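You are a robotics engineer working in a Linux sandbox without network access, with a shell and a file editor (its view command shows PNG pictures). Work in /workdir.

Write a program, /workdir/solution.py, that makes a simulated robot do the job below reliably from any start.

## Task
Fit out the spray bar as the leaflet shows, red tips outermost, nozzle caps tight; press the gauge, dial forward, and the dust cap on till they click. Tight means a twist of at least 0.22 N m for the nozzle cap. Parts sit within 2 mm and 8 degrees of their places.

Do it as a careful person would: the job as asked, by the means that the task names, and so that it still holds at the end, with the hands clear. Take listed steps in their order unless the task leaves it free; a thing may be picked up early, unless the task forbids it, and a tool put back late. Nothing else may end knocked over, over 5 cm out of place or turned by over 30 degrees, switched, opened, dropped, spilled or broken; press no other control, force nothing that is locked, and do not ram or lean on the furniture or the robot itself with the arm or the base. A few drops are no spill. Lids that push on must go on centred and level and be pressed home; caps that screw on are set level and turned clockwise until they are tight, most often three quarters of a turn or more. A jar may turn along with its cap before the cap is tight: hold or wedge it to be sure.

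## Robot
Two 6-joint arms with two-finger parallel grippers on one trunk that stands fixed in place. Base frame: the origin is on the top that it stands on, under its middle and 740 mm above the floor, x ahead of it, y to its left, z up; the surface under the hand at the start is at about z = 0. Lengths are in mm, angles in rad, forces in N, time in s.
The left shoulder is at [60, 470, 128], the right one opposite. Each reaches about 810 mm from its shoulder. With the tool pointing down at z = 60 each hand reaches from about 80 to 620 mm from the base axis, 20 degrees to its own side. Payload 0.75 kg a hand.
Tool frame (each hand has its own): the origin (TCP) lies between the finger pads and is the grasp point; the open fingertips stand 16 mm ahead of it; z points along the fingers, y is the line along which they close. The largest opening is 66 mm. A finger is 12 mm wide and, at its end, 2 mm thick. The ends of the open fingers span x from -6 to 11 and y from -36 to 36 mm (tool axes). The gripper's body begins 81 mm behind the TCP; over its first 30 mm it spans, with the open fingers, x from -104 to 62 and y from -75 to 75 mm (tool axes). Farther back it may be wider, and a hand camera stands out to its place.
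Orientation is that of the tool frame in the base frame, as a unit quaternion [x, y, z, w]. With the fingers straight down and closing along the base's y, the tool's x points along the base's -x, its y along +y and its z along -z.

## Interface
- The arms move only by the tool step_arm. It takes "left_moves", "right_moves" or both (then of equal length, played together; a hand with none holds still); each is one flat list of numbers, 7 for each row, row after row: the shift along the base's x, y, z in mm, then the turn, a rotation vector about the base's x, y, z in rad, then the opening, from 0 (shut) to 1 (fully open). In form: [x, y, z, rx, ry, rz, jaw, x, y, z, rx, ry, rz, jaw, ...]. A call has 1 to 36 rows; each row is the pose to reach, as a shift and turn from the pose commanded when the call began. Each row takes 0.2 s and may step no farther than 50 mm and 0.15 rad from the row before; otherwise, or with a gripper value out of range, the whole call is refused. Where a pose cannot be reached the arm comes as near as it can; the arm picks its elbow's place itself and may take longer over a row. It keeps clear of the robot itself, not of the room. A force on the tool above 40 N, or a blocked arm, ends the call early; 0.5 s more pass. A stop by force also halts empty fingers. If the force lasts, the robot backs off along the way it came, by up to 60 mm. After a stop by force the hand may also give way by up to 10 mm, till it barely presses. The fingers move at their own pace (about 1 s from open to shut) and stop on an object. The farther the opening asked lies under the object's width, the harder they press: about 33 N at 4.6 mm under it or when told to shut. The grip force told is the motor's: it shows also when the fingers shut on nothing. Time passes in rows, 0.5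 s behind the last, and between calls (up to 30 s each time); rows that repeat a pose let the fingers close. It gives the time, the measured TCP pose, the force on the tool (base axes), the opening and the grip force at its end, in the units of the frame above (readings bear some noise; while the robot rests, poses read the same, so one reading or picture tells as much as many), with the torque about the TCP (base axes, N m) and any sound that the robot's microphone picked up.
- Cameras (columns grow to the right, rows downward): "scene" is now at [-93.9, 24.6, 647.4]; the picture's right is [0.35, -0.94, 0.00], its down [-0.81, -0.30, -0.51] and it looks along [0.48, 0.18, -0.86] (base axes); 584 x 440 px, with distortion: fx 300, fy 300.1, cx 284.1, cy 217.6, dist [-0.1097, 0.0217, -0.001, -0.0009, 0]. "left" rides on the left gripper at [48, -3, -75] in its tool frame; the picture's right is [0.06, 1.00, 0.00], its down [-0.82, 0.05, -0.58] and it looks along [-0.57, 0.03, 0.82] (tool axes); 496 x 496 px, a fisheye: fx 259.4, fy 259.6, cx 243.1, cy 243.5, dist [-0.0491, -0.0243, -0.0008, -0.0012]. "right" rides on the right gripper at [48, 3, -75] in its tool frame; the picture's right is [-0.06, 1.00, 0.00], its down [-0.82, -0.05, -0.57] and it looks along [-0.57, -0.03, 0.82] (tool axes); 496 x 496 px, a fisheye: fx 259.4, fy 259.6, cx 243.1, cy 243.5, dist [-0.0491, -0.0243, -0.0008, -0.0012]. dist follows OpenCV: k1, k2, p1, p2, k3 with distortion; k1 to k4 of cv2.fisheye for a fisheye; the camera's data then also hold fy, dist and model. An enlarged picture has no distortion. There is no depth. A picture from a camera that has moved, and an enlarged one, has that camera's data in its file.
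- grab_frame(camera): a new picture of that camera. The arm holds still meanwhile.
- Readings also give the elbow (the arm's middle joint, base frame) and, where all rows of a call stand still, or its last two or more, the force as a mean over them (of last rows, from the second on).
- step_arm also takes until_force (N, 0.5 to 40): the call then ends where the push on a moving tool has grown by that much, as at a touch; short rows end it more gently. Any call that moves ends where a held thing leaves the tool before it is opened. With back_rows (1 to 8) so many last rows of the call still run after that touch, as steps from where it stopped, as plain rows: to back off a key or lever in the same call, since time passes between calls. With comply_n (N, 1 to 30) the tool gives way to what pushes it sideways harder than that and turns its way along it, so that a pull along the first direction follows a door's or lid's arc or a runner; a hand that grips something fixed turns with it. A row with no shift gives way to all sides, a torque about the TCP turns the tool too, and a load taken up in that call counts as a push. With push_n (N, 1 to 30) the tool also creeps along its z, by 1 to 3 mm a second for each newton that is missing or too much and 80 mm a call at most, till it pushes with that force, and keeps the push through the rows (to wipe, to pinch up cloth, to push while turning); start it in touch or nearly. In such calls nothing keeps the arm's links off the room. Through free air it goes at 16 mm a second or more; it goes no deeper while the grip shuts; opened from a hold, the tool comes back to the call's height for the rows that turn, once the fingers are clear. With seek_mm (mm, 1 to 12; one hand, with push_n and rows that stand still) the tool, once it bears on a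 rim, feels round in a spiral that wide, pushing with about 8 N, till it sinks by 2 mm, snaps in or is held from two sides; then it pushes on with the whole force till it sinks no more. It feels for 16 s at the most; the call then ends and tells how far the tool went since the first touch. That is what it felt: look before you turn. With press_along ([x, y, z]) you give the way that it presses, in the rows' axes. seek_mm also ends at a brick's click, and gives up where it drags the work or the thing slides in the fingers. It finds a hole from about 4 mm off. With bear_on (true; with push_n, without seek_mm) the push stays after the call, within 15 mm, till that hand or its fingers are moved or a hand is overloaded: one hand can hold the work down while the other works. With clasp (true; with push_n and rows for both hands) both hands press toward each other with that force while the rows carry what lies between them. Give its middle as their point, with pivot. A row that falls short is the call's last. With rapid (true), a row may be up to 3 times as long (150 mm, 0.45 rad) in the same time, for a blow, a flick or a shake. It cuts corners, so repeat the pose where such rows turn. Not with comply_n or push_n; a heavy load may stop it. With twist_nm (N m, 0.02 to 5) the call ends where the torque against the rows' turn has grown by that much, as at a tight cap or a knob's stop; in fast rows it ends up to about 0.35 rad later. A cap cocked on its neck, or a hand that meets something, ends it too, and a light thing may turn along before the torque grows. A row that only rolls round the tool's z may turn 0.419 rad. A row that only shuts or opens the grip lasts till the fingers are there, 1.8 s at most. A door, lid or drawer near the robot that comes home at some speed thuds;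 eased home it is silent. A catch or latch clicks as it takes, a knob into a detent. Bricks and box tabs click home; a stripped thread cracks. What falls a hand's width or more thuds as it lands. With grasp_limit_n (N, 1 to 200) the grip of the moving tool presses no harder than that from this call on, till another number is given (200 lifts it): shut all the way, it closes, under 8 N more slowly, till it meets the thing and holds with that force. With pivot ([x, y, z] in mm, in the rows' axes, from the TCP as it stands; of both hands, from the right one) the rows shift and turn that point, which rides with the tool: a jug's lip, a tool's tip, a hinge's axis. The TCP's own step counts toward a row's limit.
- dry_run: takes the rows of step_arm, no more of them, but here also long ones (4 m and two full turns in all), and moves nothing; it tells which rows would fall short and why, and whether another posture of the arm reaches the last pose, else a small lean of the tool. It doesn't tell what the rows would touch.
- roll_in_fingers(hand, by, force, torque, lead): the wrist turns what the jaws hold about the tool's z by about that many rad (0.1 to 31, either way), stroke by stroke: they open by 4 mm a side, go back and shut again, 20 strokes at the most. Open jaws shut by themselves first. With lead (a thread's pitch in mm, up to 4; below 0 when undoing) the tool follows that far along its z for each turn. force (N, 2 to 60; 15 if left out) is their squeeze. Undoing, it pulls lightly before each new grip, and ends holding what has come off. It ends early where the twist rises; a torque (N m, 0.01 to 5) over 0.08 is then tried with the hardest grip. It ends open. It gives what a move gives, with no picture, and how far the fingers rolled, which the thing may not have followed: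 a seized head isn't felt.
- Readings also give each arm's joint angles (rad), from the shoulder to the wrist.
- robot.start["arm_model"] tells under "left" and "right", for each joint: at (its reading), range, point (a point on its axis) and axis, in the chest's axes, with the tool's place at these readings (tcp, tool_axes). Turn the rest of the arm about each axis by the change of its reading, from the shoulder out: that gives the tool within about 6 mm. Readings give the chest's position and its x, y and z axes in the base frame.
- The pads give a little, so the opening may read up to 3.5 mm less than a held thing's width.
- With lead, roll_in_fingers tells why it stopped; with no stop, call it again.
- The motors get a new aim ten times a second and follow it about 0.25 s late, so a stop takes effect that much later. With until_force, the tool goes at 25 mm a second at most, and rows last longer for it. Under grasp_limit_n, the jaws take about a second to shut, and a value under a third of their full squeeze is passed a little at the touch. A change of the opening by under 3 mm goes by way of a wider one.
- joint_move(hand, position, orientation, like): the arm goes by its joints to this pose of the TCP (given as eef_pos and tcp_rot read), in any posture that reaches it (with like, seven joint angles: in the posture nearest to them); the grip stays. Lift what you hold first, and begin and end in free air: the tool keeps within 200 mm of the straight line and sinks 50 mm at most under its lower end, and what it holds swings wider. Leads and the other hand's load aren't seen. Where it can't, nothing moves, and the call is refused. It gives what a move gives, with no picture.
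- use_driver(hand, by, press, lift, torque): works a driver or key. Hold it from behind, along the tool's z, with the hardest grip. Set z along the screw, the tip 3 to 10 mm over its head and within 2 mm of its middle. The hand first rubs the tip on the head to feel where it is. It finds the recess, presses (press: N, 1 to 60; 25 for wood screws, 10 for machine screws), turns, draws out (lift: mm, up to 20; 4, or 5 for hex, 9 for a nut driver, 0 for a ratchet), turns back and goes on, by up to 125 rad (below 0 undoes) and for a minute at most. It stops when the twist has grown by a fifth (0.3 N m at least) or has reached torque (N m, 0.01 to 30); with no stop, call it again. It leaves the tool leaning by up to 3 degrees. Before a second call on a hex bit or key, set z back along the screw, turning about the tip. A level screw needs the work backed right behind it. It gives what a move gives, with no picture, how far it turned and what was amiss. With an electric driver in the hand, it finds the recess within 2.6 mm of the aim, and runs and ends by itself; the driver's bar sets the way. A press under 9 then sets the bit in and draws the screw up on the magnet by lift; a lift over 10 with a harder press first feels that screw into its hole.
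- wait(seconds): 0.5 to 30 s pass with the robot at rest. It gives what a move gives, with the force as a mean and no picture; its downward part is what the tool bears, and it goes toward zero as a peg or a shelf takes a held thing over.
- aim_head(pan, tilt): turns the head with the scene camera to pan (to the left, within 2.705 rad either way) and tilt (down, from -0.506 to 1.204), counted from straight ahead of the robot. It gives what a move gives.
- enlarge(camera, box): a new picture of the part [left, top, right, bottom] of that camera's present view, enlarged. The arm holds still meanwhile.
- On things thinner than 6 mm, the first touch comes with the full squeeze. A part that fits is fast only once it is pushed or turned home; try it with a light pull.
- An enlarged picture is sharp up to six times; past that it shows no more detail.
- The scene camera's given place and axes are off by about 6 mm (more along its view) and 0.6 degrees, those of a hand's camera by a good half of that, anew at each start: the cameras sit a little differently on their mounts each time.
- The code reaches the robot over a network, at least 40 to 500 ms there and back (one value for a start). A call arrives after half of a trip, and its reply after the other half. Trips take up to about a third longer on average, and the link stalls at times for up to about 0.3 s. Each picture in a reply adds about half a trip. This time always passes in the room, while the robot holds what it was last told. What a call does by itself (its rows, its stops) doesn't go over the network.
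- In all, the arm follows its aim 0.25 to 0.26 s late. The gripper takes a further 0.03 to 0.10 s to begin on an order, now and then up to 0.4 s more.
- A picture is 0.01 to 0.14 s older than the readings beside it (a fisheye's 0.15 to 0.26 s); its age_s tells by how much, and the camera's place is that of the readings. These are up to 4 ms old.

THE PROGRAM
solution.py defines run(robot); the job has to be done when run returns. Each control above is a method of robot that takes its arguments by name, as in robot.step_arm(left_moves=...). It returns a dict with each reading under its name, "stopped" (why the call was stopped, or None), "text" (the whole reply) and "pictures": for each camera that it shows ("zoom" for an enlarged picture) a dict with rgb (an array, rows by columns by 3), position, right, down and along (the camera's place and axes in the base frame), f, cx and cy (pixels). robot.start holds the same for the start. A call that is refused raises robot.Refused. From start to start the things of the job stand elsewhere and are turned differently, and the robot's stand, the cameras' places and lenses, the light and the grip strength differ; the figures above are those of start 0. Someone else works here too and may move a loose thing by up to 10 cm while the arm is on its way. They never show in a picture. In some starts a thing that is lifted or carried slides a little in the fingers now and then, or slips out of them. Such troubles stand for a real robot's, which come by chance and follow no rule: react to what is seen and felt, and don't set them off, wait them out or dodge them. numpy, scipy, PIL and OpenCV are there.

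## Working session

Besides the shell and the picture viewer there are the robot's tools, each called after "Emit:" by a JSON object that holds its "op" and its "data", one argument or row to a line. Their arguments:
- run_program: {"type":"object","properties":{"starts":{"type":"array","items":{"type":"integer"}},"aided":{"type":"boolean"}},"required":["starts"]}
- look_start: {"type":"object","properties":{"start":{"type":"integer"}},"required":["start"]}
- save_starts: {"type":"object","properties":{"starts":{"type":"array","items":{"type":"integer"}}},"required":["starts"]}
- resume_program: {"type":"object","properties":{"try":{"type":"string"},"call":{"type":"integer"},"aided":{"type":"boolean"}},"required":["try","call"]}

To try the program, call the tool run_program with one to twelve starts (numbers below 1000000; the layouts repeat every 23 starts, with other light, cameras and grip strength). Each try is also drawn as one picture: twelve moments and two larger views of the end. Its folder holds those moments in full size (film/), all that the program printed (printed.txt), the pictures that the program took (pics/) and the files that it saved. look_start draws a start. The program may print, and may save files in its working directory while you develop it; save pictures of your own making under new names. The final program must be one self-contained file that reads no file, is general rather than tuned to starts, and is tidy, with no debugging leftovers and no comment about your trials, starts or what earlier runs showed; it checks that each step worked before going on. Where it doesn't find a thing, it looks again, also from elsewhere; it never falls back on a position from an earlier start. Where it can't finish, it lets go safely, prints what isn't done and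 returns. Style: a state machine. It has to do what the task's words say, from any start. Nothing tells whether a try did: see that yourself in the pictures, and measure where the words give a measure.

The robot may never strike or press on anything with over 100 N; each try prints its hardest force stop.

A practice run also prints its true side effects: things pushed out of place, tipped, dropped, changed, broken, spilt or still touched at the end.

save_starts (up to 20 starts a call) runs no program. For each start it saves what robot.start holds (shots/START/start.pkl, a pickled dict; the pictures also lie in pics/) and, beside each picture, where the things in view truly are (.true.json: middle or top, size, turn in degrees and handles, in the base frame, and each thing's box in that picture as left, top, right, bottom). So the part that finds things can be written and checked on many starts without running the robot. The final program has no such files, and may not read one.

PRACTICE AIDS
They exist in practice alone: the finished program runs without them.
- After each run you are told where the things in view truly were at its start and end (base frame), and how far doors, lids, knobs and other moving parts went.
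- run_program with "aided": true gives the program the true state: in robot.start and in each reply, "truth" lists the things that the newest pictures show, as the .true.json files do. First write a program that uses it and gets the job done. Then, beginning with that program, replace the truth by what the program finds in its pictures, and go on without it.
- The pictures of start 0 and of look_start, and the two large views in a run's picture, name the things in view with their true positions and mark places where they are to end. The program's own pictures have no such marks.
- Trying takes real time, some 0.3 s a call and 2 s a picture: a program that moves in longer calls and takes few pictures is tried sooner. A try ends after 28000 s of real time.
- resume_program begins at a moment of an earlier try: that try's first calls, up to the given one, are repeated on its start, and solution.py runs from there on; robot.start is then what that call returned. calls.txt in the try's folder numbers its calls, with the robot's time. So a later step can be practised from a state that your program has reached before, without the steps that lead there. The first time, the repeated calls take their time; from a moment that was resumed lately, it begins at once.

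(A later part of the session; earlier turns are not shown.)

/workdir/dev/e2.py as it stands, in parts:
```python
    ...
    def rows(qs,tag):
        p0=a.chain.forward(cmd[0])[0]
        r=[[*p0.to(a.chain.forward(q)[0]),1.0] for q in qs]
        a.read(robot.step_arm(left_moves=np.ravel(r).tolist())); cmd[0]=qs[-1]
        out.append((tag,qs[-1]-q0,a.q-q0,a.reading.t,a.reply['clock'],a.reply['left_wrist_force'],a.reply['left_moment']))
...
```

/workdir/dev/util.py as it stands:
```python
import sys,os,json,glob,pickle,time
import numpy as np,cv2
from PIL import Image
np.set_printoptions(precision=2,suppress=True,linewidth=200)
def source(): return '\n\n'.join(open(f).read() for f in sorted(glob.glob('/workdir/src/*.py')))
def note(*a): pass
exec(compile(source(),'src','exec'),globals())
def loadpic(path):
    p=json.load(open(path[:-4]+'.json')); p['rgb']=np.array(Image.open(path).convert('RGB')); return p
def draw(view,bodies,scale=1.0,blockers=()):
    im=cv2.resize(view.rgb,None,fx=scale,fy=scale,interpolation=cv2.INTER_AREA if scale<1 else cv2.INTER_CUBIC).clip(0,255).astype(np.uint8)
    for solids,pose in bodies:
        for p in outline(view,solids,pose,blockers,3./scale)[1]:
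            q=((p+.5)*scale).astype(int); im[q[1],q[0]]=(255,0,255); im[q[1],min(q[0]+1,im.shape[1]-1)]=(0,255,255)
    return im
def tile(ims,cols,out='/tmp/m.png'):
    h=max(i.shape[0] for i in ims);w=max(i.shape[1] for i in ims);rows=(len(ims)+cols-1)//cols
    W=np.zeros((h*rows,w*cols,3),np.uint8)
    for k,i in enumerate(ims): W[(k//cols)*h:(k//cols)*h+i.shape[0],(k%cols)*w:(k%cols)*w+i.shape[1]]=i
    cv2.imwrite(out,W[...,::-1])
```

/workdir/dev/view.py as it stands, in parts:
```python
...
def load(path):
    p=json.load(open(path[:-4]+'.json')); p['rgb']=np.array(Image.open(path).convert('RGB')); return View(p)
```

```bash
cd /workdir && cat dev/an19.py dev/an29.py dev/an28.py; ls runs; ls shots | head -50
```

```text
from util import *
from an17 import truth
NAME={'strainer':'blue str','red tip':'red','yellow tip':'yellow','nozzle cap':'nozzle','gauge':'pressure','dust cap':'orange'}
def compare(parts,T,tag,near=None):
    T=[t for t in T if t['name'] not in('leaflet','strainer rack')]; used=set();errs=[];msg=''
    for p in parts:
        c=[(np.linalg.norm(p.middle[:2]-t['centre'][:2]),i) for i,t in enumerate(T) if t['name'].startswith(NAME[p.kind.name])]
        if not c or min(c)[0]>45 or min(c)[1] in used: msg+=' FALSE %s %s'%(p.kind.name,p.middle.round())
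        else: used.add(min(c)[1]); errs.append(p.middle[:2]-T[min(c)[1]]['centre'][:2])
    for i,t in enumerate(T):
        if i not in used and (near is None or near(t)): msg+=' MISS %s %s'%(t['name'],t['centre'])
    e=np.array(errs).reshape(-1,2)
    print(tag,len(used),'max dev %.0f'%(np.linalg.norm(e-np.median(e,0),axis=1).max() if len(e) else 0),msg)
class Fake:
    def __init__(s,pic): s.pic=pic
    def aim_head(s,**k): pass
    def grab_frame(s,**k): return {'pictures':{'scene':s.pic}}
    def enlarge(s,**k): return {'pictures':{'zoom':s.pic}}
SH=[np.array([60,470,128.]),np.array([60,-470,128.])]
if __name__=='__main__':
  for s in [*range(18),19]:
    st=pickle.load(open(f'../shots/{s}/start.pkl','rb')); b=Bench(Fake(st['pictures']['scene']),SH); t=time.time(); ok=b.aim(0,0); b.survey()
    T=truth(s); l=[x for x in T if x['name']=='leaflet'][0]; Lf=upright([*l['centre'][:2],0],np.radians(l['yaw']+90))
    compare(b.loose,T,'%d %s leaf %s rack %d %.1fs'%(s,ok,b._before_leaflet(Lf([[-96.5,y,0] for y in(-150,0,150)])).round(),len(b.rack),time.time()-t))
  for d in sorted(glob.glob('../runs/010*')):
    L=pickle.load(open(d+'/log.pkl','rb')); r=[r for n,k,r in L if n=='grab_frame'][0]
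    b=Bench(Fake(r['pictures']['scene']),SH); b.aim(0,0);b.survey();T=r['truth']
    l=[x for x in T if x['name']=='leaflet'][0]; Lf=upright([*l['centre'][:2],0],np.radians(l['yaw']+90))
    compare(b.loose,T,d[8:]+' leaf %s'%b._before_leaflet(Lf([[-96.5,y,0] for y in(-150,0,150)])).round())
from fv import *
import ast
# survey recall on scene pictures with dropped parts
N={'blue strainer':'strainer','red cone tip':'red tip','yellow cone tip':'yellow tip','nozzle cap':'nozzle cap','pressure gauge':'gauge','orange dust cap':'dust cap'}
class Fake:
    def __init__(s,R,calls): s.R=R; s.calls=list(calls)
    def __getattr__(s,n): return lambda **kw: s.R.L[s.calls.pop(0)][2]
ims=[]
for s in (1,2,4,6,7,9):
    R=Run('016_start%d'%s); i=[k for k,l in enumerate(R.L) if l[0]=='aim_head'][0]
    c=[k for k,l in enumerate(R.L) if l[0]=='grab_frame' and l[1]['camera']=='scene'][-1]
    B=Bench(Fake(R,[i,i+1,i+2,c]),[np.array([60,470,128.]),np.array([60,-470,128.])]); B.aim(.15,.95); V=B.survey(); n0=len(B.loose); extra=[p for k in (BLUE_STRAINER,NOZZLE_CAP) for p in B.parts_in(V,sought=k) if p.kind is k and not any(q.kind is k and q.overlaps(p) for q in B.loose)]; print([(p.kind.name[0],p.middle[:2].round().tolist()) for p in extra]); B.loose+=extra
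    out=[]
    for t in R.L[c][2]['truth']:
        if t['name'] in N:
            d=min([np.hypot(*(p.middle[:2]-t['centre'][:2])) for p in B.loose if p.kind.name==N[t['name']]]+[999])
            if t['tilt']>10 or d>20: out.append('%s%s t%d d%.0f'%(N[t['name']],t['centre'][:2] if d>25 else '',t['tilt'],d))
    print(s,len(B.loose),out)
    im=R.pic(c)['rgb'].copy(); v=View(R.pic(c),B.camera)
    for p in B.loose: cv2.putText(im,p.kind.name[0],tuple((v.project(p.middle)+[5,-5]).astype(int).tolist()),0,.4,(0,255,0),1)
    ims.append(im[100:420])
tile(ims,3)
from fv import *
import ast,re
# recognise on the forced-drop pictures and on ordinary first looks
ims=[]; t0=time.time(); n=0
K={k.name:k for k in KINDS}
rng=np.random.default_rng(0)
if 'drop' in sys.argv:
  for s in (1,2,4,6,7,9):
    R=Run('016_start%d'%s); tilt=None
    for l in open('/workdir/runs/016_start%d/dev.txt'%s):
        if ' LANDED ' in l: t=ast.literal_eval(l[l.index('{'):])
        if ' PIC ' in l:
            c=int(l.split()[0]); f=R.fits(c)[0]; a=R.args(f); kind=K[f['solids']]; v=a['views'][0]
            if kind.name not in os.environ.get('K',kind.name): continue
            guess=upright(np.r_[np.array(t['centre'][:2])+rng.normal(size=2)*6,0])
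            m=recognise(v,Part(kind,guess),a['blockers']); P=Part(kind,m.pose); n+=1
            ims.append((kind.name,'%d:%d %s true %d got %d  %.2f %d dz %.1f'%(s,c,kind.name,t['tilt'],np.degrees(m.pose.lean),m.share,m.count,P.middle[2]-t['centre'][2]),draw(v,[P.body],1,a['blockers'])))
  ims.sort(key=lambda x:x[0])
  for i in range(0,len(ims),2): print(' | '.join(x[1] for x in ims[i:i+2]))
  tile([x[2][100:400,100:400] for x in ims],6)
else:
  for d in sys.argv[1:]:
    R=Run(d); seen=set(); row=[]
    for f in R.F:
        if f['radius']==22 and f['call'] not in seen:
            seen.add(f['call']); a=R.args(f); kind=K[f['solids']]
            m=recognise(a['views'][0],Part(kind,upright(a['guess'].t)),a['blockers']); n+=1
            row.append('%d%s %d %.2f'%(f['call'],kind.name[0],np.degrees(m.pose.lean),m.share))
    print(d,', '.join(row))
print((time.time()-t0)/n,'s each')
002_start1
003_start0
004_start0
005_start0
006_start0
007_start0
007_start1
007_start2
008_start0
009_start0
009_start3
010_start0
010_start11
010_start15
010_start19
010_start3
010_start8
011_start0
011_start8
012_start8
013_start8
014_start8
015_start0
015_start15
015_start19
015_start5
016_start1
016_start2
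016_start4
016_start6
016_start7
016_start9
017_start6
0
1
10
11
12
13
14
15
16
17
18
19
2
3
4
5
6
7
8
9
```

View /workdir/start0/pics/000_scene.png

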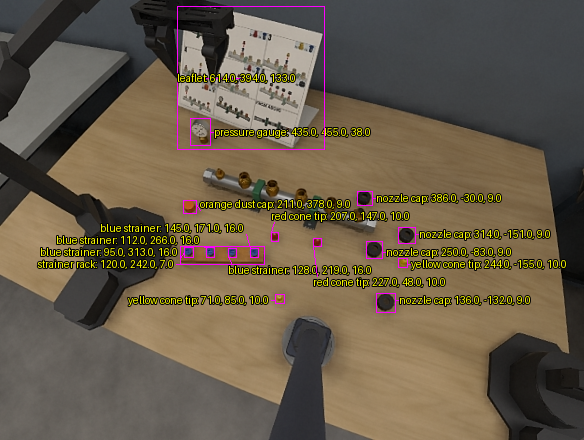

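```bash
cd /workdir && ls . dev
```

```text
.:
dev
pics
runs
shots
solution.py
src
start0
tools

dev:
an1.py
an10.py
an11.py
an12.py
an13.py
an14.py
an15.py
an16.py
an17.py
an18.py
an19.py
an2.py
an20.py
an21.py
an22.py
an23.py
an24.py
an25.py
an26.py
an27.py
an28.py
an29.py
an3.py
an30.py
an4.py
an5.py
an6.py
an7.py
an8.py
an9.py
bar0.pkl
bar1.pkl
bar2.pkl
barm.py
base0.py
build.sh
dims.py
e1.py
e2.py
e3.py
e4.py
exp1.py
exp2.py
exp3.py
fit.py
fv.py
kin.py
logger.py
plot.py
replay.py
sum.py
util.py
view.py
x1.py
x2.py
x3.py
x4.py
```

```bash
cd /workdir && python3 dev/sum.py runs/015_start0 runs/015_start5 runs/015_start15 runs/015_start19
```

```text
runs/015_start0
  15   22 stra l m11 l0.0 y-75 z5.5(0.97) z6.4(0.92) miss0.5 o17.9 h2.5,33.2 |0.1@81.7 |0.3@60.2 CHK 0.7@-0.1 l0(0.73)
  39   59 red  l m14 l0.0 y-60 z-0.9(1.00) z0.9(0.85) miss-0.6 o11.9 h3.2,24.4 |0.4@83.3 |0.9@73.8 CHK 1.1@2.2 l1(0.89)
  61   92 stra l m11 l0.0 y-75 z5.5(0.94) z6.3(0.93) miss1.7 o17.9 h1.9,32.6 |0.7@82.0 |0.7@60.9 CHK 0.6@0.4 l1(0.82)
  83  128 yell l m12 l0.0 y30 z-1.0(1.00) z1.2(0.99) miss-5.0 o11.8 h1.1,29.5 |0.7@82.7 |0.6@72.8 CHK 0.5@0.4 l1(0.79)
 111  171 stra l m11 l0.0 y-75 z6.0(0.97) z6.3(0.93) miss1.2 o17.9 h1.3,32.1 |0.5@80.7 |1.5@62.0 CHK 0.4@0.9 l0(0.74)
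 137  211 yell r m14 l0.0 y60 z1.3(0.98) z2.5(1.00) miss0.3 o11.8 FERRY h2.9,24.8
 159  247 yell l m14 l0.0 y-75 z-1.4(1.00) z1.2(1.00) miss-0.9 o11.6 h3.2,25.4 |0.6@82.6 |0.8@73.4 CHK 0.8@0.8 l1(0.78)
 185  287 stra l m11 l0.0 y-75 z5.6(0.97) z6.3(0.92) miss-0.4 o17.9 h3.3,34.4 |0.8@81.1 |1.1@59.8 CHK 0.6@1.4 l1(0.76)
 213  330 red  l m14 l0.0 y-90 z-0.1(1.00) z0.8(0.88) miss0.5 o11.9 h2.3,23.8 |0.3@80.3 |0.6@75.1 CHK 0.5@2.1 l2(0.75)
 235  365 nozz r m14 l0.0 y75 z2.4(0.88) z2.8(0.84) miss1.6 o33.8 FERRY h-1.2,18.8
 251  395 nozz l m14 l0.0 y-75 z0.3(0.95) z1.0(0.83) miss0.7 o34.0 h0.5,20.4 |0.3@83.2 |0.1@69.6 s3.1 s4.7 s4.8 s4.7 s1.8 t0.33 t0.42 t0.47 CHK 0.7@-0.0 l2(0.93)
 307  512 nozz r m14 l0.0 y60 z1.9(0.91) z2.3(0.82) miss1.2 o33.8 FERRY h2.4,19.6
 327  546 nozz l m14 l0.0 y-75 z0.7(0.94) z0.8(0.80) miss-0.6 o32.6 h0.3,21.8 |0.9@82.9 |0.1@69.4 s3.3 s4.8 s4.7 s4.7 s1.6 t0.22 t0.34 t0.44 CHK 0.5@-0.7 l2(0.93)
 387  667 nozz r m13 l0.0 y15 z1.9(0.91) z2.3(0.79) miss1.4 o33.4 FERRY h-1.4,19.3
 405  700 nozz l m14 l0.0 y-75 z0.8(0.96) z0.7(0.85) miss0.4 o33.6 h0.7,20.0 |0.2@82.4 |0.1@69.5 s3.4 s4.7 s4.8 s4.8 s1.4 t0.30 t0.35 t0.40 t0.46 CHK 0.7@-0.7 l1(0.92)
 464  822 nozz r m7 l0.3 y120 z0.6(0.94) z1.3(0.89) miss1.4 o34.0 FERRY h2.3,20.1
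 484  857 nozz l m14 l0.0 y-75 z0.7(0.93) z0.7(0.84) miss-0.1 o33.5 h-0.2,20.3 |0.5@81.7 |0.1@69.6 s3.5 s4.8 s4.8 s4.8 s1.4 t0.32 t0.41 t0.30 t0.25 t0.14 t0.33 t0.43 CHK 0.6@-0.1 l1(0.94)
 546  979 gaug l m8 l0.3 y-0 z-0.6(0.94) z-0.5(0.98) miss0.0 o48.9 h15.0,56.8 |0.1@84.1 |0.5@64.4 p8snap CHK 0.3@-0.1 l0(0.79)
 572 1018 dust l m0 l0.0 y60 z0.8(1.00) z0.6(1.00) miss0.8 o26.3 FERRY h2.0,20.4
 593 1056 dust r m14 l0.0 y75 z2.2(1.00) z2.0(1.00) miss1.6 o25.8 h3.3,19.6 |1.4@82.9 |0.6@82.0 |1.2@65.8 p8snap !!the hand's camera does not find the bar
 628 1109 dust !!none is to be seen
 632 1114 dust !!none is to be seen
 636 1120 dust !!none is to be seen
 640 1126 dust !!none is to be seen
 644 1131 dust !!none is to be seen
 648 1137 dust !!none is to be seen
 652 1142 dust !!none is to be seen
 656 1148 dust !!none is to be seen
 660 1153 dust !!none is to be seen
runs/015_start5
  15   18 stra l m11 l0.0 y-60 z6.2(1.00) z5.6(0.89) miss0.8 o17.9 h1.6,34.0 |0.8@80.7 |1.1@60.5 CHK 0.8@0.7 l0(0.89)
  37   45 red  l m14 l0.0 y-75 z-1.9(1.00) z-1.5(0.89) miss1.3 o17.9 !!the fingers missed it
  47   61 red  l m14 l0.0 y-75 z-1.8(1.00) z-1.3(0.94) miss0.6 o11.7 h2.7,23.3 |0.7@82.8 |0.4@73.9 CHK 1.0@1.5 l0(0.73)
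  70   90 stra l m11 l0.0 y-45 z5.7(0.99) z5.3(0.90) miss-0.2 o17.9 h3.1,35.1 |0.9@83.3 |1.2@60.8 CHK 0.7@1.8 l1(0.92)
  97  122 yell l m13 l0.0 y-30 z-1.1(0.98) z-0.4(0.95) miss1.6 o12.1 h1.2,21.5 |1.0@84.8 |0.9@74.4 CHK 0.9@1.9 l2(0.92)
 117  148 stra l m11 l0.0 y-15 z6.6(0.94) z5.6(0.87) miss-0.3 o17.9 h2.0,33.2 |0.9@82.9 |0.5@61.0 CHK 0.9@0.5 l0(0.81)
 140  176 yell r m13 l0.0 y15 z-0.7(1.00) z0.5(0.93) miss-0.3 o11.7 FERRY h2.0,24.9
 159  205 yell l m14 l0.0 y-75 z-2.0(1.00) z-0.1(0.97) miss-0.6 o11.7 h3.3,25.0 |0.9@83.1 |0.4@73.9 CHK 0.2@2.9 l2(0.83)
 182  236 stra l m11 l0.0 y-45 z5.5(0.97) z5.4(0.91) miss0.9 o17.9 h-0.4,32.4 |0.1@82.3 |1.1@61.9 CHK 0.9@0.5 l0(0.71)
 204  263 red  l m8 l0.0 y180 z-1.4(0.43) !!it is not where it seemed to be
 212  280 red  l m8 l0.0 y180 z-0.7(0.41) !!it is not where it seemed to be
 220  296 red  l m8 l0.0 y180 z-0.3(0.40) !!it is not where it seemed to be
 228  313 red  l m8 l0.0 y180 z-1.1(0.41) !!it is not where it seemed to be
 236  329 red  l m8 l0.0 y180 z-1.0(0.46) !!it is not where it seemed to be
 244  345 red  l m8 l0.0 y180 z-1.7(0.43) !!it is not where it seemed to be
 252  362 red  l m8 l0.0 y180 z-1.7(0.42) !!it is not where it seemed to be
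 260  378 red  l m8 l0.0 y180 z-0.8(0.38) !!it is not where it seemed to be
 268  395 red  l m8 l0.0 y180 z-0.7(0.49) !!it is not where it seemed to be
 276  411 red  l m8 l0.0 y180 z-0.9(0.40) !!it is not where it seemed to be
runs/015_start15
  15   20 stra l m11 l0.0 y-60 z6.8(1.00) z6.8(0.88) miss-1.0 o17.8 h1.9,34.7 |0.8@81.4 |1.0@59.2 CHK 0.6@2.3 l0(0.82)
  42   56 red  l m14 l0.0 y-75 z-0.4(1.00) z0.3(0.92) miss1.5 o11.8 h1.0,20.5 |1.0@82.7 |0.7@74.1 CHK 0.6@2.8 l3(0.78)
  65   88 stra l m11 l0.0 y-75 z5.8(0.97) z5.4(0.89) miss0.3 o17.8 h2.7,33.3 |0.6@81.8 |0.5@61.2 CHK 0.6@1.4 l1(0.80)
  89  123 yell r m14 l0.0 y75 z-0.0(1.00) z1.9(0.99) miss-0.5 o11.8 FERRY h3.9,25.9
 108  153 yell l m14 l0.0 y-90 z-0.6(1.00) z1.0(0.99) miss1.3 o11.8 h3.3,23.5 |0.8@82.7 |2.0@73.4 CHK 0.8@2.2 l2(0.92)
 133  190 stra l m11 l0.0 y-45 z6.5(0.96) z6.3(0.91) miss0.7 o17.8 h2.3,32.6 |0.4@82.5 |0.7@61.5 CHK 0.5@1.0 l1(0.77)
 156  221 yell r m14 l0.0 y75 z-0.6(1.00) z1.7(0.97) miss0.1 o11.8 FERRY h2.3,24.7
 179  256 yell l m14 l0.0 y-90 z-1.0(1.00) z1.0(0.99) miss-0.8 o11.8 h3.2,25.4 |0.7@81.2 |0.4@74.5 CHK 0.4@0.8 l1(0.78)
 204  292 stra l m11 l0.0 y-75 z6.2(0.99) z5.9(0.91) miss1.3 o17.8 FERRY h3.0,33.6
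 221  319 stra r m14 l0.0 y75 z2.5(0.96) z1.1(0.93) miss-1.3 o17.8 h4.6,34.7 |0.6@83.1 |0.5@63.7 CHK 0.6@0.8 l1(0.78)
 251  362 red  r m8 l0.0 y-0 z0.2(0.95) z-3.2(0.65) miss0.5 o11.8 h5.0,20.4 |1.3@81.1 |0.2@83.9 |0.7@75.8 |1.1@74.8 CHK 1.0@1.5 l2(0.83)
 286  415 nozz r m14 l0.0 y75 z2.3(0.85) z2.2(0.84) miss-0.4 o33.3 FERRY h-1.4,20.7
 305  447 nozz l m14 l0.0 y-75 z0.6(0.94) z0.9(0.83) miss-1.7 o34.0 h0.2,22.2 |0.1@81.2 |0.2@69.6 s3.3 s4.8 s4.8 s4.7 s1.6 t0.27 t0.37 t0.41 t0.50 CHK 0.9@-0.3 l2(0.89)
 368  568 nozz r m14 l0.0 y30 z0.9(0.95) z0.9(0.83) miss-0.8 o32.6 FERRY h-1.8,21.6
 389  600 nozz l m14 l0.0 y-75 z1.3(0.94) z1.4(0.82) miss-1.6 o33.7 h-0.7,22.0 |0.6@80.0 |0.2@69.5 s3.4 s4.8 s4.8 s4.8 s1.4 t0.31 t0.36 t0.43 CHK 0.5@-0.1 l1(0.82)
 448  718 nozz r m14 l0.0 y60 z1.7(0.95) z1.6(0.82) miss-0.0 o32.6 FERRY h-0.6,19.6
 467  749 nozz l m14 l0.0 y-75 z0.7(0.95) z1.1(0.83) miss0.0 o33.7 h1.1,20.0 |0.5@81.7 |0.9@71.9 |0.2@69.6 s3.5 s2.7 t0.07 t0.09 t0.13 t0.09 t0.09 t0.10 t0.08 t0.09 s4.8 s4.7 s3.0 t0.30 t0.35 t0.30 t0.31 t0.35 t0.34 t0.42 CHK 0.2@-0.3 l2(0.76)
 549  886 nozz r m14 l0.0 y30 z1.7(0.95) z1.6(0.80) miss-0.5 o34.0 h0.2,20.9 |0.3@83.0 |0.2@69.6 s-2.0 s-0.0 s0.0 s0.0 s0.0 s0.0 s0.0 s0.0 s0.0 s0.0 !!it does not come tight
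 644  999 nozz !!none is to be seen
 648 1004 nozz !!none is to be seen
 652 1009 nozz !!none is to be seen
 656 1014 nozz !!none is to be seen
 660 1019 nozz !!none is to be seen
 664 1024 nozz !!none is to be seen
 668 1030 nozz !!none is to be seen
 672 1036 nozz !!none is to be seen
 676 1041 nozz !!none is to be seen
runs/015_start19
  15   24 stra l m11 l0.0 y-75 z6.4(0.99) z6.4(0.91) miss0.4 o18.0 h2.8,33.6 |0.4@80.2 |0.8@60.2 CHK 0.6@2.2 l0(0.81)
  38   62 red  l m14 l0.0 y-75 z-2.0(1.00) z-0.4(0.88) miss-0.1 o12.0 h3.0,24.7 |0.4@81.5 |0.5@74.5 CHK 1.0@3.2 l1(0.75)
  67  109 stra l m11 l0.0 y-75 z5.9(1.00) z5.6(0.91) miss0.4 o18.0 h2.1,33.1 |0.5@82.4 |1.5@61.5 CHK 0.5@0.7 l0(0.76)
  90  149 yell l m14 l0.0 y-75 z-1.6(1.00) z0.4(0.97) miss-0.7 o11.5 h3.8,26.1 |0.3@83.2 |0.3@73.0 CHK 0.3@0.6 l2(0.79)
 114  190 stra l m11 l0.0 y-75 z5.5(0.94) z5.5(0.92) miss1.1 o18.0 h1.6,33.2 |0.2@80.9 |0.4@62.9 CHK 0.7@1.6 l1(0.90)
 137  229 yell l m2 l0.0 y-15 z-1.3(1.00) z0.3(0.96) miss0.1 o11.8 h1.8,23.4 |0.6@85.2 |1.0@73.6 CHK 0.8@1.6 l2(0.73)
 168  278 stra l m11 l0.0 y-75 z5.9(0.97) z6.1(0.89) miss-0.5 o18.0 h3.1,35.2 |0.7@82.9 |1.0@60.5 CHK 0.4@1.9 l1(0.82)
 192  320 red  l m6 l0.0 y180 z-0.9(0.54) !!it is not where it seemed to be
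 200  339 red  l m6 l0.0 y180 z-1.1(0.48) !!it is not where it seemed to be
 208  358 red  l m6 l0.0 y180 z-0.8(0.49) !!it is not where it seemed to be
 216  378 red  l m6 l0.0 y180 z-1.0(0.45) !!it is not where it seemed to be
 224  397 red  l m6 l0.0 y180 z-0.6(0.43) !!it is not where it seemed to be
 232  417 red  l m6 l0.0 y180 z-1.1(0.44) !!it is not where it seemed to be
 240  436 red  l m6 l0.0 y180 z-1.0(0.47) !!it is not where it seemed to be
 248  455 red  l m6 l0.0 y180 z-0.9(0.48) !!it is not where it seemed to be
 256  475 red  l m6 l0.0 y180 z-0.8(0.45) !!it is not where it seemed to be
 264  494 red  l m6 l0.0 y180 z-1.1(0.43) !!it is not where it seemed to be
```

```bash
cd /workdir && grep -h STOPPED runs/*/dev.txt | cut -c11- | sed 's/[0-9][0-9.]*/N/g' | sort | uniq -c; grep -h " stroke " runs/015_start0/dev.txt runs/015_start15/dev.txt runs/014*/dev.txt | awk '{printf "%s:%s ", $4,$5}'; echo; cat > dev/an31.py <<'E'
from util import *
for d in sorted(glob.glob('/workdir/runs/01[5-6]*')):
    L=pickle.load(open(d+'/log.pkl','rb'))
    for i,(n,k,r) in enumerate(L):
        if isinstance(r,dict):
            for key in r:
                if 'reach' in key: print(d[-10:],i,key,r[key])
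            if r.get('stopped') and 'left the tool' in r['stopped']:
                print(d[-10:],i,r['text']); print([ (L[j][2]['left_opening'],L[j][2]['right_opening'],L[j][2]['stopped']) for j in range(i-1,i+3)])
# back-roll torque
for d in ('015_start0','015_start15'):
    L=pickle.load(open('/workdir/runs/'+d+'/log.pkl','rb')); out=[]
    for i,(n,k,r) in enumerate(L):
        if n=='step_arm':
            h='left' if 'left_moves' in k else 'right'; rows=np.reshape(k[h+'_moves'],(-1,7))
            if np.abs(rows[:,:3]).max()==0 and np.abs(rows[-1,3:6]).max()>1 and 'twist_nm' not in k:
                out.append(-Rotation.from_quat(r[h+'_tcp_rot']).as_matrix()[:,2]@r[h+'_moment'])
    print(d,np.array(out))
E
cd dev && python3 an31.py
```

```text
      1 STOPPED stopped in row N (left hand): the force on the tool passed its limit at N N (the readings are from after the stop); the commanded pose is now the measured one
      1 STOPPED stopped in row N (left hand): the held thing left the tool; the commanded pose is now the measured one
      8 STOPPED stopped in row N (left hand): the torque grew by the amount asked; the commanded pose is now the measured one
      2 STOPPED the arm has no room for the strokes
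3.14:0.13 4.71:0.03 4.75:0.08 4.73:0.09 1.76:-0.30 3.27:0.09 4.81:0.11 4.71:0.06 4.74:0.10 1.58:-0.30 3.38:0.10 4.73:0.09 4.78:0.10 4.75:0.06 1.43:-0.22 3.45:0.09 4.76:0.05 4.78:0.04 4.75:0.06 1.40:-0.29 3.28:0.09 4.77:0.12 4.75:0.08 4.73:0.10 1.64:-0.28 3.41:0.09 4.76:0.05 4.76:0.09 4.75:0.06 1.41:-0.24 3.46:0.11 2.71:-0.07 4.76:0.07 4.74:0.05 2.96:-0.28 -2.00:0.13 -0.01:0.14 0.00:0.08 0.00:0.01 0.00:0.00 0.00:0.01 0.00:-0.04 0.00:-0.01 0.00:0.05 0.00:-0.01 
015_start0 90 left hand out of reach, approached as far as the arm can row 3 (row 3: the arm would meet the robot's body; short by 11.0 mm and 0.0 rad)
015_start0 91 left hand out of reach, approached as far as the arm can row 2 (row 2: the arm would meet the robot's body; short by 6.0 mm and 0.017 rad)
015_start0 92 left hand out of reach, approached as far as the arm can row 2 (row 2: the arm would meet the robot's body; short by 6.0 mm and 0.017 rad)
015_start0 93 left hand out of reach, approached as far as the arm can row 2 (row 2: the arm would meet the robot's body; short by 6.0 mm and 0.017 rad)
015_start0 94 left hand out of reach, approached as far as the arm can row 2 (row 2: the arm would meet the robot's body; short by 6.0 mm and 0.017 rad)
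015_start0 95 left hand out of reach, approached as far as the arm can row 2 (row 2: the arm would meet the robot's body; short by 6.0 mm and 0.017 rad)
15_start15 571 right hand out of reach, approached as far as the arm can row 15 (row 15: joint 6 at its end (1 is at the shoulder); short by 1.0 mm and 0.087 rad)
15_start15 573 right hand out of reach, approached as far as the arm can row 1 (row 1: joint 6 at its end (1 is at the shoulder); short by 1.0 mm and 0.332 rad)
15_start15 580 right hand out of reach, approached as far as the arm can row 1 (row 1: joint 6 at its end (1 is at the shoulder); short by 2.0 mm and 0.105 rad)
15_start15 582 right hand out of reach, approached as far as the arm can row 1 (row 1: joint 6 at its end (1 is at the shoulder); short by 4.0 mm and 0.332 rad)
15_start15 587 right hand out of reach, approached as far as the arm can row 1 (row 1: joint 6 at its end (1 is at the shoulder); short by 1.0 mm and 0.14 rad)
15_start15 589 right hand out of reach, approached as far as the arm can row 1 (row 1: joint 6 at its end (1 is at the shoulder); short by 2.0 mm and 0.332 rad)
15_start15 595 right hand out of reach, approached as far as the arm can row 1 (row 1: joint 6 at its end (1 is at the shoulder); short by 1.0 mm and 0.14 rad)
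15_start15 597 right hand out of reach, approached as far as the arm can row 1 (row 1: joint 6 at its end (1 is at the shoulder); short by 3.0 mm and 0.332 rad)
15_start15 603 right hand out of reach, approached as far as the arm can row 1 (row 1: joint 6 at its end (1 is at the shoulder); short by 1.0 mm and 0.14 rad)
15_start15 605 right hand out of reach, approached as far as the arm can row 1 (row 1: joint 6 at its end (1 is at the shoulder); short by 1.0 mm and 0.332 rad)
15_start15 609 right hand out of reach, approached as far as the arm can row 1 (row 1: joint 6 at its end (1 is at the shoulder); short by 1.0 mm and 0.14 rad)
15_start15 611 right hand out of reach, approached as far as the arm can row 1 (row 1: joint 6 at its end (1 is at the shoulder); short by 3.0 mm and 0.332 rad)
15_start15 615 right hand out of reach, approached as far as the arm can row 1 (row 1: joint 6 at its end (1 is at the shoulder); short by 1.0 mm and 0.14 rad)
15_start15 617 right hand out of reach, approached as far as the arm can row 1 (row 1: joint 6 at its end (1 is at the shoulder); short by 2.0 mm and 0.332 rad)
15_start15 621 right hand out of reach, approached as far as the arm can row 1 (row 1: joint 6 at its end (1 is at the shoulder); short by 1.0 mm and 0.14 rad)
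15_start15 623 right hand out of reach, approached as far as the arm can row 1 (row 1: joint 6 at its end (1 is at the shoulder); short by 1.0 mm and 0.332 rad)
15_start15 628 right hand out of reach, approached as far as the arm can row 1 (row 1: joint 6 at its end (1 is at the shoulder); short by 1.0 mm and 0.14 rad)
15_start15 630 right hand out of reach, approached as far as the arm can row 1 (row 1: joint 6 at its end (1 is at the shoulder); short by 1.0 mm and 0.332 rad)
15_start15 636 right hand out of reach, approached as far as the arm can row 1 (row 1: joint 6 at its end (1 is at the shoulder); short by 1.0 mm and 0.14 rad)
15_start15 638 right hand out of reach, approached as far as the arm can row 1 (row 1: joint 6 at its end (1 is at the shoulder); short by 2.0 mm and 0.332 rad)
016_start2 121 clock: 185.6
left_eef_pos: [290.2, 448.8, 95.2]
left_tcp_rot: [0.066, 0.987, -0.021, 0.148]
left_wrist_force: [-1.0, 1.7, -2.8]
left_moment: [-0.06, -0.27, 0.01]
left_opening: 0.0
left_grip_force: 26.1
left_joint angles: [0.052, -0.517, 0.0, 2.545, 0.063, 0.822, -0.119]
left_elbow: [-37.0, 475.0, 418.1]
right_eef_pos: [262.3, -433.3, 303.9]
right_tcp_rot: [0.024, 0.999, -0.024, 0.006]
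right_wrist_force: [-0.4, -0.5, 0.4]
right_moment: [0.0, -0.03, 0.0]
right_opening: 45.9
right_grip_force: 0.0
right_joint angles: [0.229, -0.471, 0.0, 1.77, -0.051, 1.847, 0.262]
right_elbow: [-20.9, -488.8, 422.1]
left joints allow a turn about the tool's z of: [2.793, -3.142]
chest position: [-0.1, -0.2, 128.0]
chest axes: [[1.0, 0.0, 0.0], [0.0, 1.0, 0.0], [0.0, 0.0, 1.0]]
head pan, tilt: [0.152, 0.948]
stopped in row 1 (left hand): the held thing left the tool; the commanded pose is now the measured one
[(1.7, 45.9, None), (0.0, 45.9, 'stopped in row 1 (left hand): the held thing left the tool; the commanded pose is now the measured one'), (66.0, 45.9, None), (66.0, 45.9, None)]
016_start6 90 left hand out of reach, approached as far as the arm can row 4 (row 4: the arm would meet the robot's body; short by 18.0 mm and 0.0 rad)
016_start6 92 left hand out of reach, approached as far as the arm can row 2 (row 2: the arm would meet the robot's body; short by 12.0 mm and 0.0 rad)
016_start6 93 left hand out of reach, approached as far as the arm can row 2 (row 2: the arm would meet the robot's body; short by 11.0 mm and 0.0 rad)
016_start6 94 left hand out of reach, approached as far as the arm can row 2 (row 2: the arm would meet the robot's body; short by 11.0 mm and 0.0 rad)
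016_start6 95 left hand out of reach, approached as far as the arm can row 2 (row 2: the arm would meet the robot's body; short by 11.0 mm and 0.0 rad)
016_start6 96 left hand out of reach, approached as far as the arm can row 2 (row 2: the arm would meet the robot's body; short by 11.0 mm and 0.0 rad)
016_start6 97 left hand out of reach, approached as far as the arm can row 2 (row 2: the arm would meet the robot's body; short by 12.0 mm and 0.0 rad)
016_start6 106 left hand out of reach, approached as far as the arm can row 4 (row 4: the arm would meet the robot's body; short by 15.0 mm and 0.0 rad)
016_start6 108 left hand out of reach, approached as far as the arm can row 2 (row 2: the arm would meet the robot's body; short by 10.0 mm and 0.0 rad)
016_start6 109 left hand out of reach, approached as far as the arm can row 2 (row 2: the arm would meet the robot's body; short by 13.0 mm and 0.0 rad)
016_start6 110 left hand out of reach, approached as far as the arm can row 2 (row 2: the arm would meet the robot's body; short by 12.0 mm and 0.0 rad)
016_start6 111 left hand out of reach, approached as far as the arm can row 2 (row 2: the arm would meet the robot's body; short by 13.0 mm and 0.0 rad)
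016_start6 112 left hand out of reach, approached as far as the arm can row 2 (row 2: the arm would meet the robot's body; short by 13.0 mm and 0.0 rad)
016_start6 113 left hand out of reach, approached as far as the arm can row 2 (row 2: the arm would meet the robot's body; short by 13.0 mm and 0.0 rad)
016_start6 122 left hand out of reach, approached as far as the arm can row 4 (row 4: the arm would meet the robot's body; short by 12.0 mm and 0.0 rad)
016_start6 124 left hand out of reach, approached as far as the arm can row 2 (row 2: the arm would meet the robot's body; short by 13.0 mm and 0.0 rad)
016_start6 125 left hand out of reach, approached as far as the arm can row 2 (row 2: the arm would meet the robot's body; short by 14.0 mm and 0.0 rad)
016_start6 126 left hand out of reach, approached as far as the arm can row 2 (row 2: the arm would meet the robot's body; short by 12.0 mm and 0.0 rad)
016_start6 127 left hand out of reach, approached as far as the arm can row 2 (row 2: the arm would meet the robot's body; short by 13.0 mm and 0.0 rad)
016_start6 128 left hand out of reach, approached as far as the arm can row 2 (row 2: the arm would meet the robot's body; short by 13.0 mm and 0.0 rad)
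016_start6 129 left hand out of reach, approached as far as the arm can row 2 (row 2: the arm would meet the robot's body; short by 13.0 mm and 0.0 rad)
016_start6 137 left hand out of reach, approached as far as the arm can row 4 (row 4: the arm would meet the robot's body; short by 15.0 mm and 0.0 rad)
016_start6 139 left hand out of reach, approached as far as the arm can row 2 (row 2: the arm would meet the robot's body; short by 11.0 mm and 0.0 rad)
016_start6 140 left hand out of reach, approached as far as the arm can row 2 (row 2: the arm would meet the robot's body; short by 12.0 mm and 0.0 rad)
016_start6 141 left hand out of reach, approached as far as the arm can row 2 (row 2: the arm would meet the robot's body; short by 11.0 mm and 0.0 rad)
016_start6 142 left hand out of reach, approached as far as the arm can row 2 (row 2: the arm would meet the robot's body; short by 13.0 mm and 0.0 rad)
016_start6 143 left hand out of reach, approached as far as the arm can row 2 (row 2: the arm would meet the robot's body; short by 13.0 mm and 0.0 rad)
016_start6 144 left hand out of reach, approached as far as the arm can row 2 (row 2: the arm would meet the robot's body; short by 14.0 mm and 0.0 rad)
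016_start6 152 left hand out of reach, approached as far as the arm can row 4 (row 4: the arm would meet the robot's body; short by 15.0 mm and 0.0 rad)
016_start6 154 left hand out of reach, approached as far as the arm can row 2 (row 2: the arm would meet the robot's body; short by 11.0 mm and 0.0 rad)
016_start6 155 left hand out of reach, approached as far as the arm can row 2 (row 2: the arm would meet the robot's body; short by 12.0 mm and 0.0 rad)
016_start6 156 left hand out of reach, approached as far as the arm can row 2 (row 2: the arm would meet the robot's body; short by 10.0 mm and 0.0 rad)
016_start6 157 left hand out of reach, approached as far as the arm can row 2 (row 2: the arm would meet the robot's body; short by 13.0 mm and 0.0 rad)
016_start6 158 left hand out of reach, approached as far as the arm can row 2 (row 2: the arm would meet the robot's body; short by 14.0 mm and 0.0 rad)
016_start6 159 left hand out of reach, approached as far as the arm can row 2 (row 2: the arm would meet the robot's body; short by 13.0 mm and 0.0 rad)
016_start6 168 left hand out of reach, approached as far as the arm can row 4 (row 4: the arm would meet the robot's body; short by 13.0 mm and 0.0 rad)
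016_start6 170 left hand out of reach, approached as far as the arm can row 2 (row 2: the arm would meet the robot's body; short by 13.0 mm and 0.0 rad)
016_start6 171 left hand out of reach, approached as far as the arm can row 2 (row 2: the arm would meet the robot's body; short by 13.0 mm and 0.0 rad)
016_start6 172 left hand out of reach, approached as far as the arm can row 2 (row 2: the arm would meet the robot's body; short by 12.0 mm and 0.0 rad)
016_start6 173 left hand out of reach, approached as far as the arm can row 2 (row 2: the arm would meet the robot's body; short by 12.0 mm and 0.0 rad)
016_start6 174 left hand out of reach, approached as far as the arm can row 2 (row 2: the arm would meet the robot's body; short by 13.0 mm and 0.0 rad)
016_start6 175 left hand out of reach, approached as far as the arm can row 2 (row 2: the arm would meet the robot's body; short by 12.0 mm and 0.0 rad)
016_start6 184 left hand out of reach, approached as far as the arm can row 4 (row 4: the arm would meet the robot's body; short by 14.0 mm and 0.0 rad)
016_start6 186 left hand out of reach, approached as far as the arm can row 2 (row 2: the arm would meet the robot's body; short by 13.0 mm and 0.0 rad)
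016_start6 187 left hand out of reach, approached as far as the arm can row 2 (row 2: the arm would meet the robot's body; short by 14.0 mm and 0.0 rad)
016_start6 188 left hand out of reach, approached as far as the arm can row 2 (row 2: the arm would meet the robot's body; short by 12.0 mm and 0.0 rad)
016_start6 189 left hand out of reach, approached as far as the arm can row 2 (row 2: the arm would meet the robot's body; short by 13.0 mm and 0.0 rad)
016_start6 190 left hand out of reach, approached as far as the arm can row 2 (row 2: the arm would meet the robot's body; short by 12.0 mm and 0.0 rad)
016_start6 191 left hand out of reach, approached as far as the arm can row 2 (row 2: the arm would meet the robot's body; short by 14.0 mm and 0.0 rad)
016_start6 200 left hand out of reach, approached as far as the arm can row 4 (row 4: the arm would meet the robot's body; short by 14.0 mm and 0.0 rad)
016_start6 202 left hand out of reach, approached as far as the arm can row 2 (row 2: the arm would meet the robot's body; short by 12.0 mm and 0.0 rad)
016_start6 203 left hand out of reach, approached as far as the arm can row 2 (row 2: the arm would meet the robot's body; short by 11.0 mm and 0.0 rad)
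016_start6 204 left hand out of reach, approached as far as the arm can row 2 (row 2: the arm would meet the robot's body; short by 12.0 mm and 0.0 rad)
016_start6 205 left hand out of reach, approached as far as the arm can row 2 (row 2: the arm would meet the robot's body; short by 13.0 mm and 0.0 rad)
016_start6 206 left hand out of reach, approached as far as the arm can row 2 (row 2: the arm would meet the robot's body; short by 14.0 mm and 0.0 rad)
016_start6 207 left hand out of reach, approached as far as the arm can row 2 (row 2: the arm would meet the robot's body; short by 13.0 mm and 0.0 rad)
016_start6 215 left hand out of reach, approached as far as the arm can row 4 (row 4: the arm would meet the robot's body; short by 17.0 mm and 0.0 rad)
016_start6 217 left hand out of reach, approached as far as the arm can row 2 (row 2: the arm would meet the robot's body; short by 11.0 mm and 0.0 rad)
016_start6 218 left hand out of reach, approached as far as the arm can row 2 (row 2: the arm would meet the robot's body; short by 11.0 mm and 0.0 rad)
016_start6 219 left hand out of reach, approached as far as the arm can row 2 (row 2: the arm would meet the robot's body; short by 11.0 mm and 0.0 rad)
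016_start6 220 left hand out of reach, approached as far as the arm can row 2 (row 2: the arm would meet the robot's body; short by 12.0 mm and 0.0 rad)
016_start6 221 left hand out of reach, approached as far as the arm can row 2 (row 2: the arm would meet the robot's body; short by 11.0 mm and 0.0 rad)
016_start6 222 left hand out of reach, approached as far as the arm can row 2 (row 2: the arm would meet the robot's body; short by 11.0 mm and 0.0 rad)
016_start6 231 left hand out of reach, approached as far as the arm can row 4 (row 4: the arm would meet the robot's body; short by 16.0 mm and 0.0 rad)
016_start6 233 left hand out of reach, approached as far as the arm can row 2 (row 2: the arm would meet the robot's body; short by 12.0 mm and 0.0 rad)
016_start6 234 left hand out of reach, approached as far as the arm can row 2 (row 2: the arm would meet the robot's body; short by 12.0 mm and 0.0 rad)
016_start6 235 left hand out of reach, approached as far as the arm can row 2 (row 2: the arm would meet the robot's body; short by 12.0 mm and 0.0 rad)
016_start6 236 left hand out of reach, approached as far as the arm can row 2 (row 2: the arm would meet the robot's body; short by 12.0 mm and 0.0 rad)
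016_start6 237 left hand out of reach, approached as far as the arm can row 2 (row 2: the arm would meet the robot's body; short by 11.0 mm and 0.0 rad)
016_start6 238 left hand out of reach, approached as far as the arm can row 2 (row 2: the arm would meet the robot's body; short by 11.0 mm and 0.0 rad)
015_start0 [ 0.06 -0.02  0.    0.04 -0.06 -0.01  0.01  0.05 -0.01  0.04 -0.02 -0.03  0.01  0.    0.01 -0.01]
015_start15 [-0.02 -0.01  0.07  0.02 -0.    0.05  0.03 -0.03 -0.02  0.03 -0.04 -0.01]
```

```bash
cd /workdir && cat > dev/an31.py <<'E'
from util import *
for d in sorted(glob.glob('/workdir/runs/01[0-6]*')):
    try: L=pickle.load(open(d+'/log.pkl','rb'))
    except Exception: continue
    print(d[14:],[max([r[h+'_grip_force'] for n,k,r in L if isinstance(r,dict) and h+'_grip_force' in r]) for h in ('left','right')],end='; ')
print()
for d in ('015_start0','015_start15'):
    print(d,[l.split()[3]+'/'+l.split()[4] if ' torque ' in l else '|' for l in open('/workdir/runs/'+d+'/dev.txt') if ' torque ' in l[8:18] or 'STOPPED' in l])
E
cd dev && python3 an31.py
```

```text
010_start0 [0.1, 0.2]; 010_start11 [0.2, 0.1]; 010_start15 [0.2, 0.1]; 010_start19 [0.2, 0.1]; 010_start3 [0.2, 0.1]; 010_start8 [0.1, 0.2]; 011_start0 [13.1, 0.2]; 011_start8 [13.9, 0.2]; 012_start8 [19.9, 15.2]; 013_start8 [33.6, 15.2]; 014_start8 [33.7, 0.2]; 015_start0 [33.9, 33.4]; 015_start15 [33.6, 33.8]; 015_start19 [14.1, 0.2]; 015_start5 [13.7, 14.7]; 016_start1 [33.4, 33.6]; 016_start2 [33.5, 0.2]; 016_start4 [33.5, 33.5]; 016_start6 [23.5, 30.3]; 016_start7 [26.3, 26.5]; 016_start9 [33.2, 0.2]; 
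015_start0 ['stopped/in', '0.33/33.80', '0.42/33.80', '0.47/33.80', 'stopped/in', '0.22/32.70', '0.34/32.60', '0.44/32.50', 'stopped/in', '0.30/32.30', '0.35/32.30', '0.40/32.30', '0.46/32.30', 'stopped/in', '0.32/33.80', '0.41/33.80', '0.30/33.70', '0.25/33.40', '0.14/32.90', '0.33/32.60', '0.43/32.50']
015_start15 ['stopped/in', '0.27/33.30', '0.37/33.30', '0.41/33.30', '0.50/33.30', 'stopped/in', '0.31/32.60', '0.36/32.60', '0.43/32.60', '|', '0.07/32.90', '0.09/32.90', '0.13/32.90', '0.09/32.90', '0.09/32.90', '0.10/32.90', '0.08/32.90', '0.09/32.90', 'stopped/in', '0.30/34.00', '0.35/34.00', '0.30/33.70', '0.31/33.30', '0.35/32.90', '0.34/32.60', '0.42/32.60']
```

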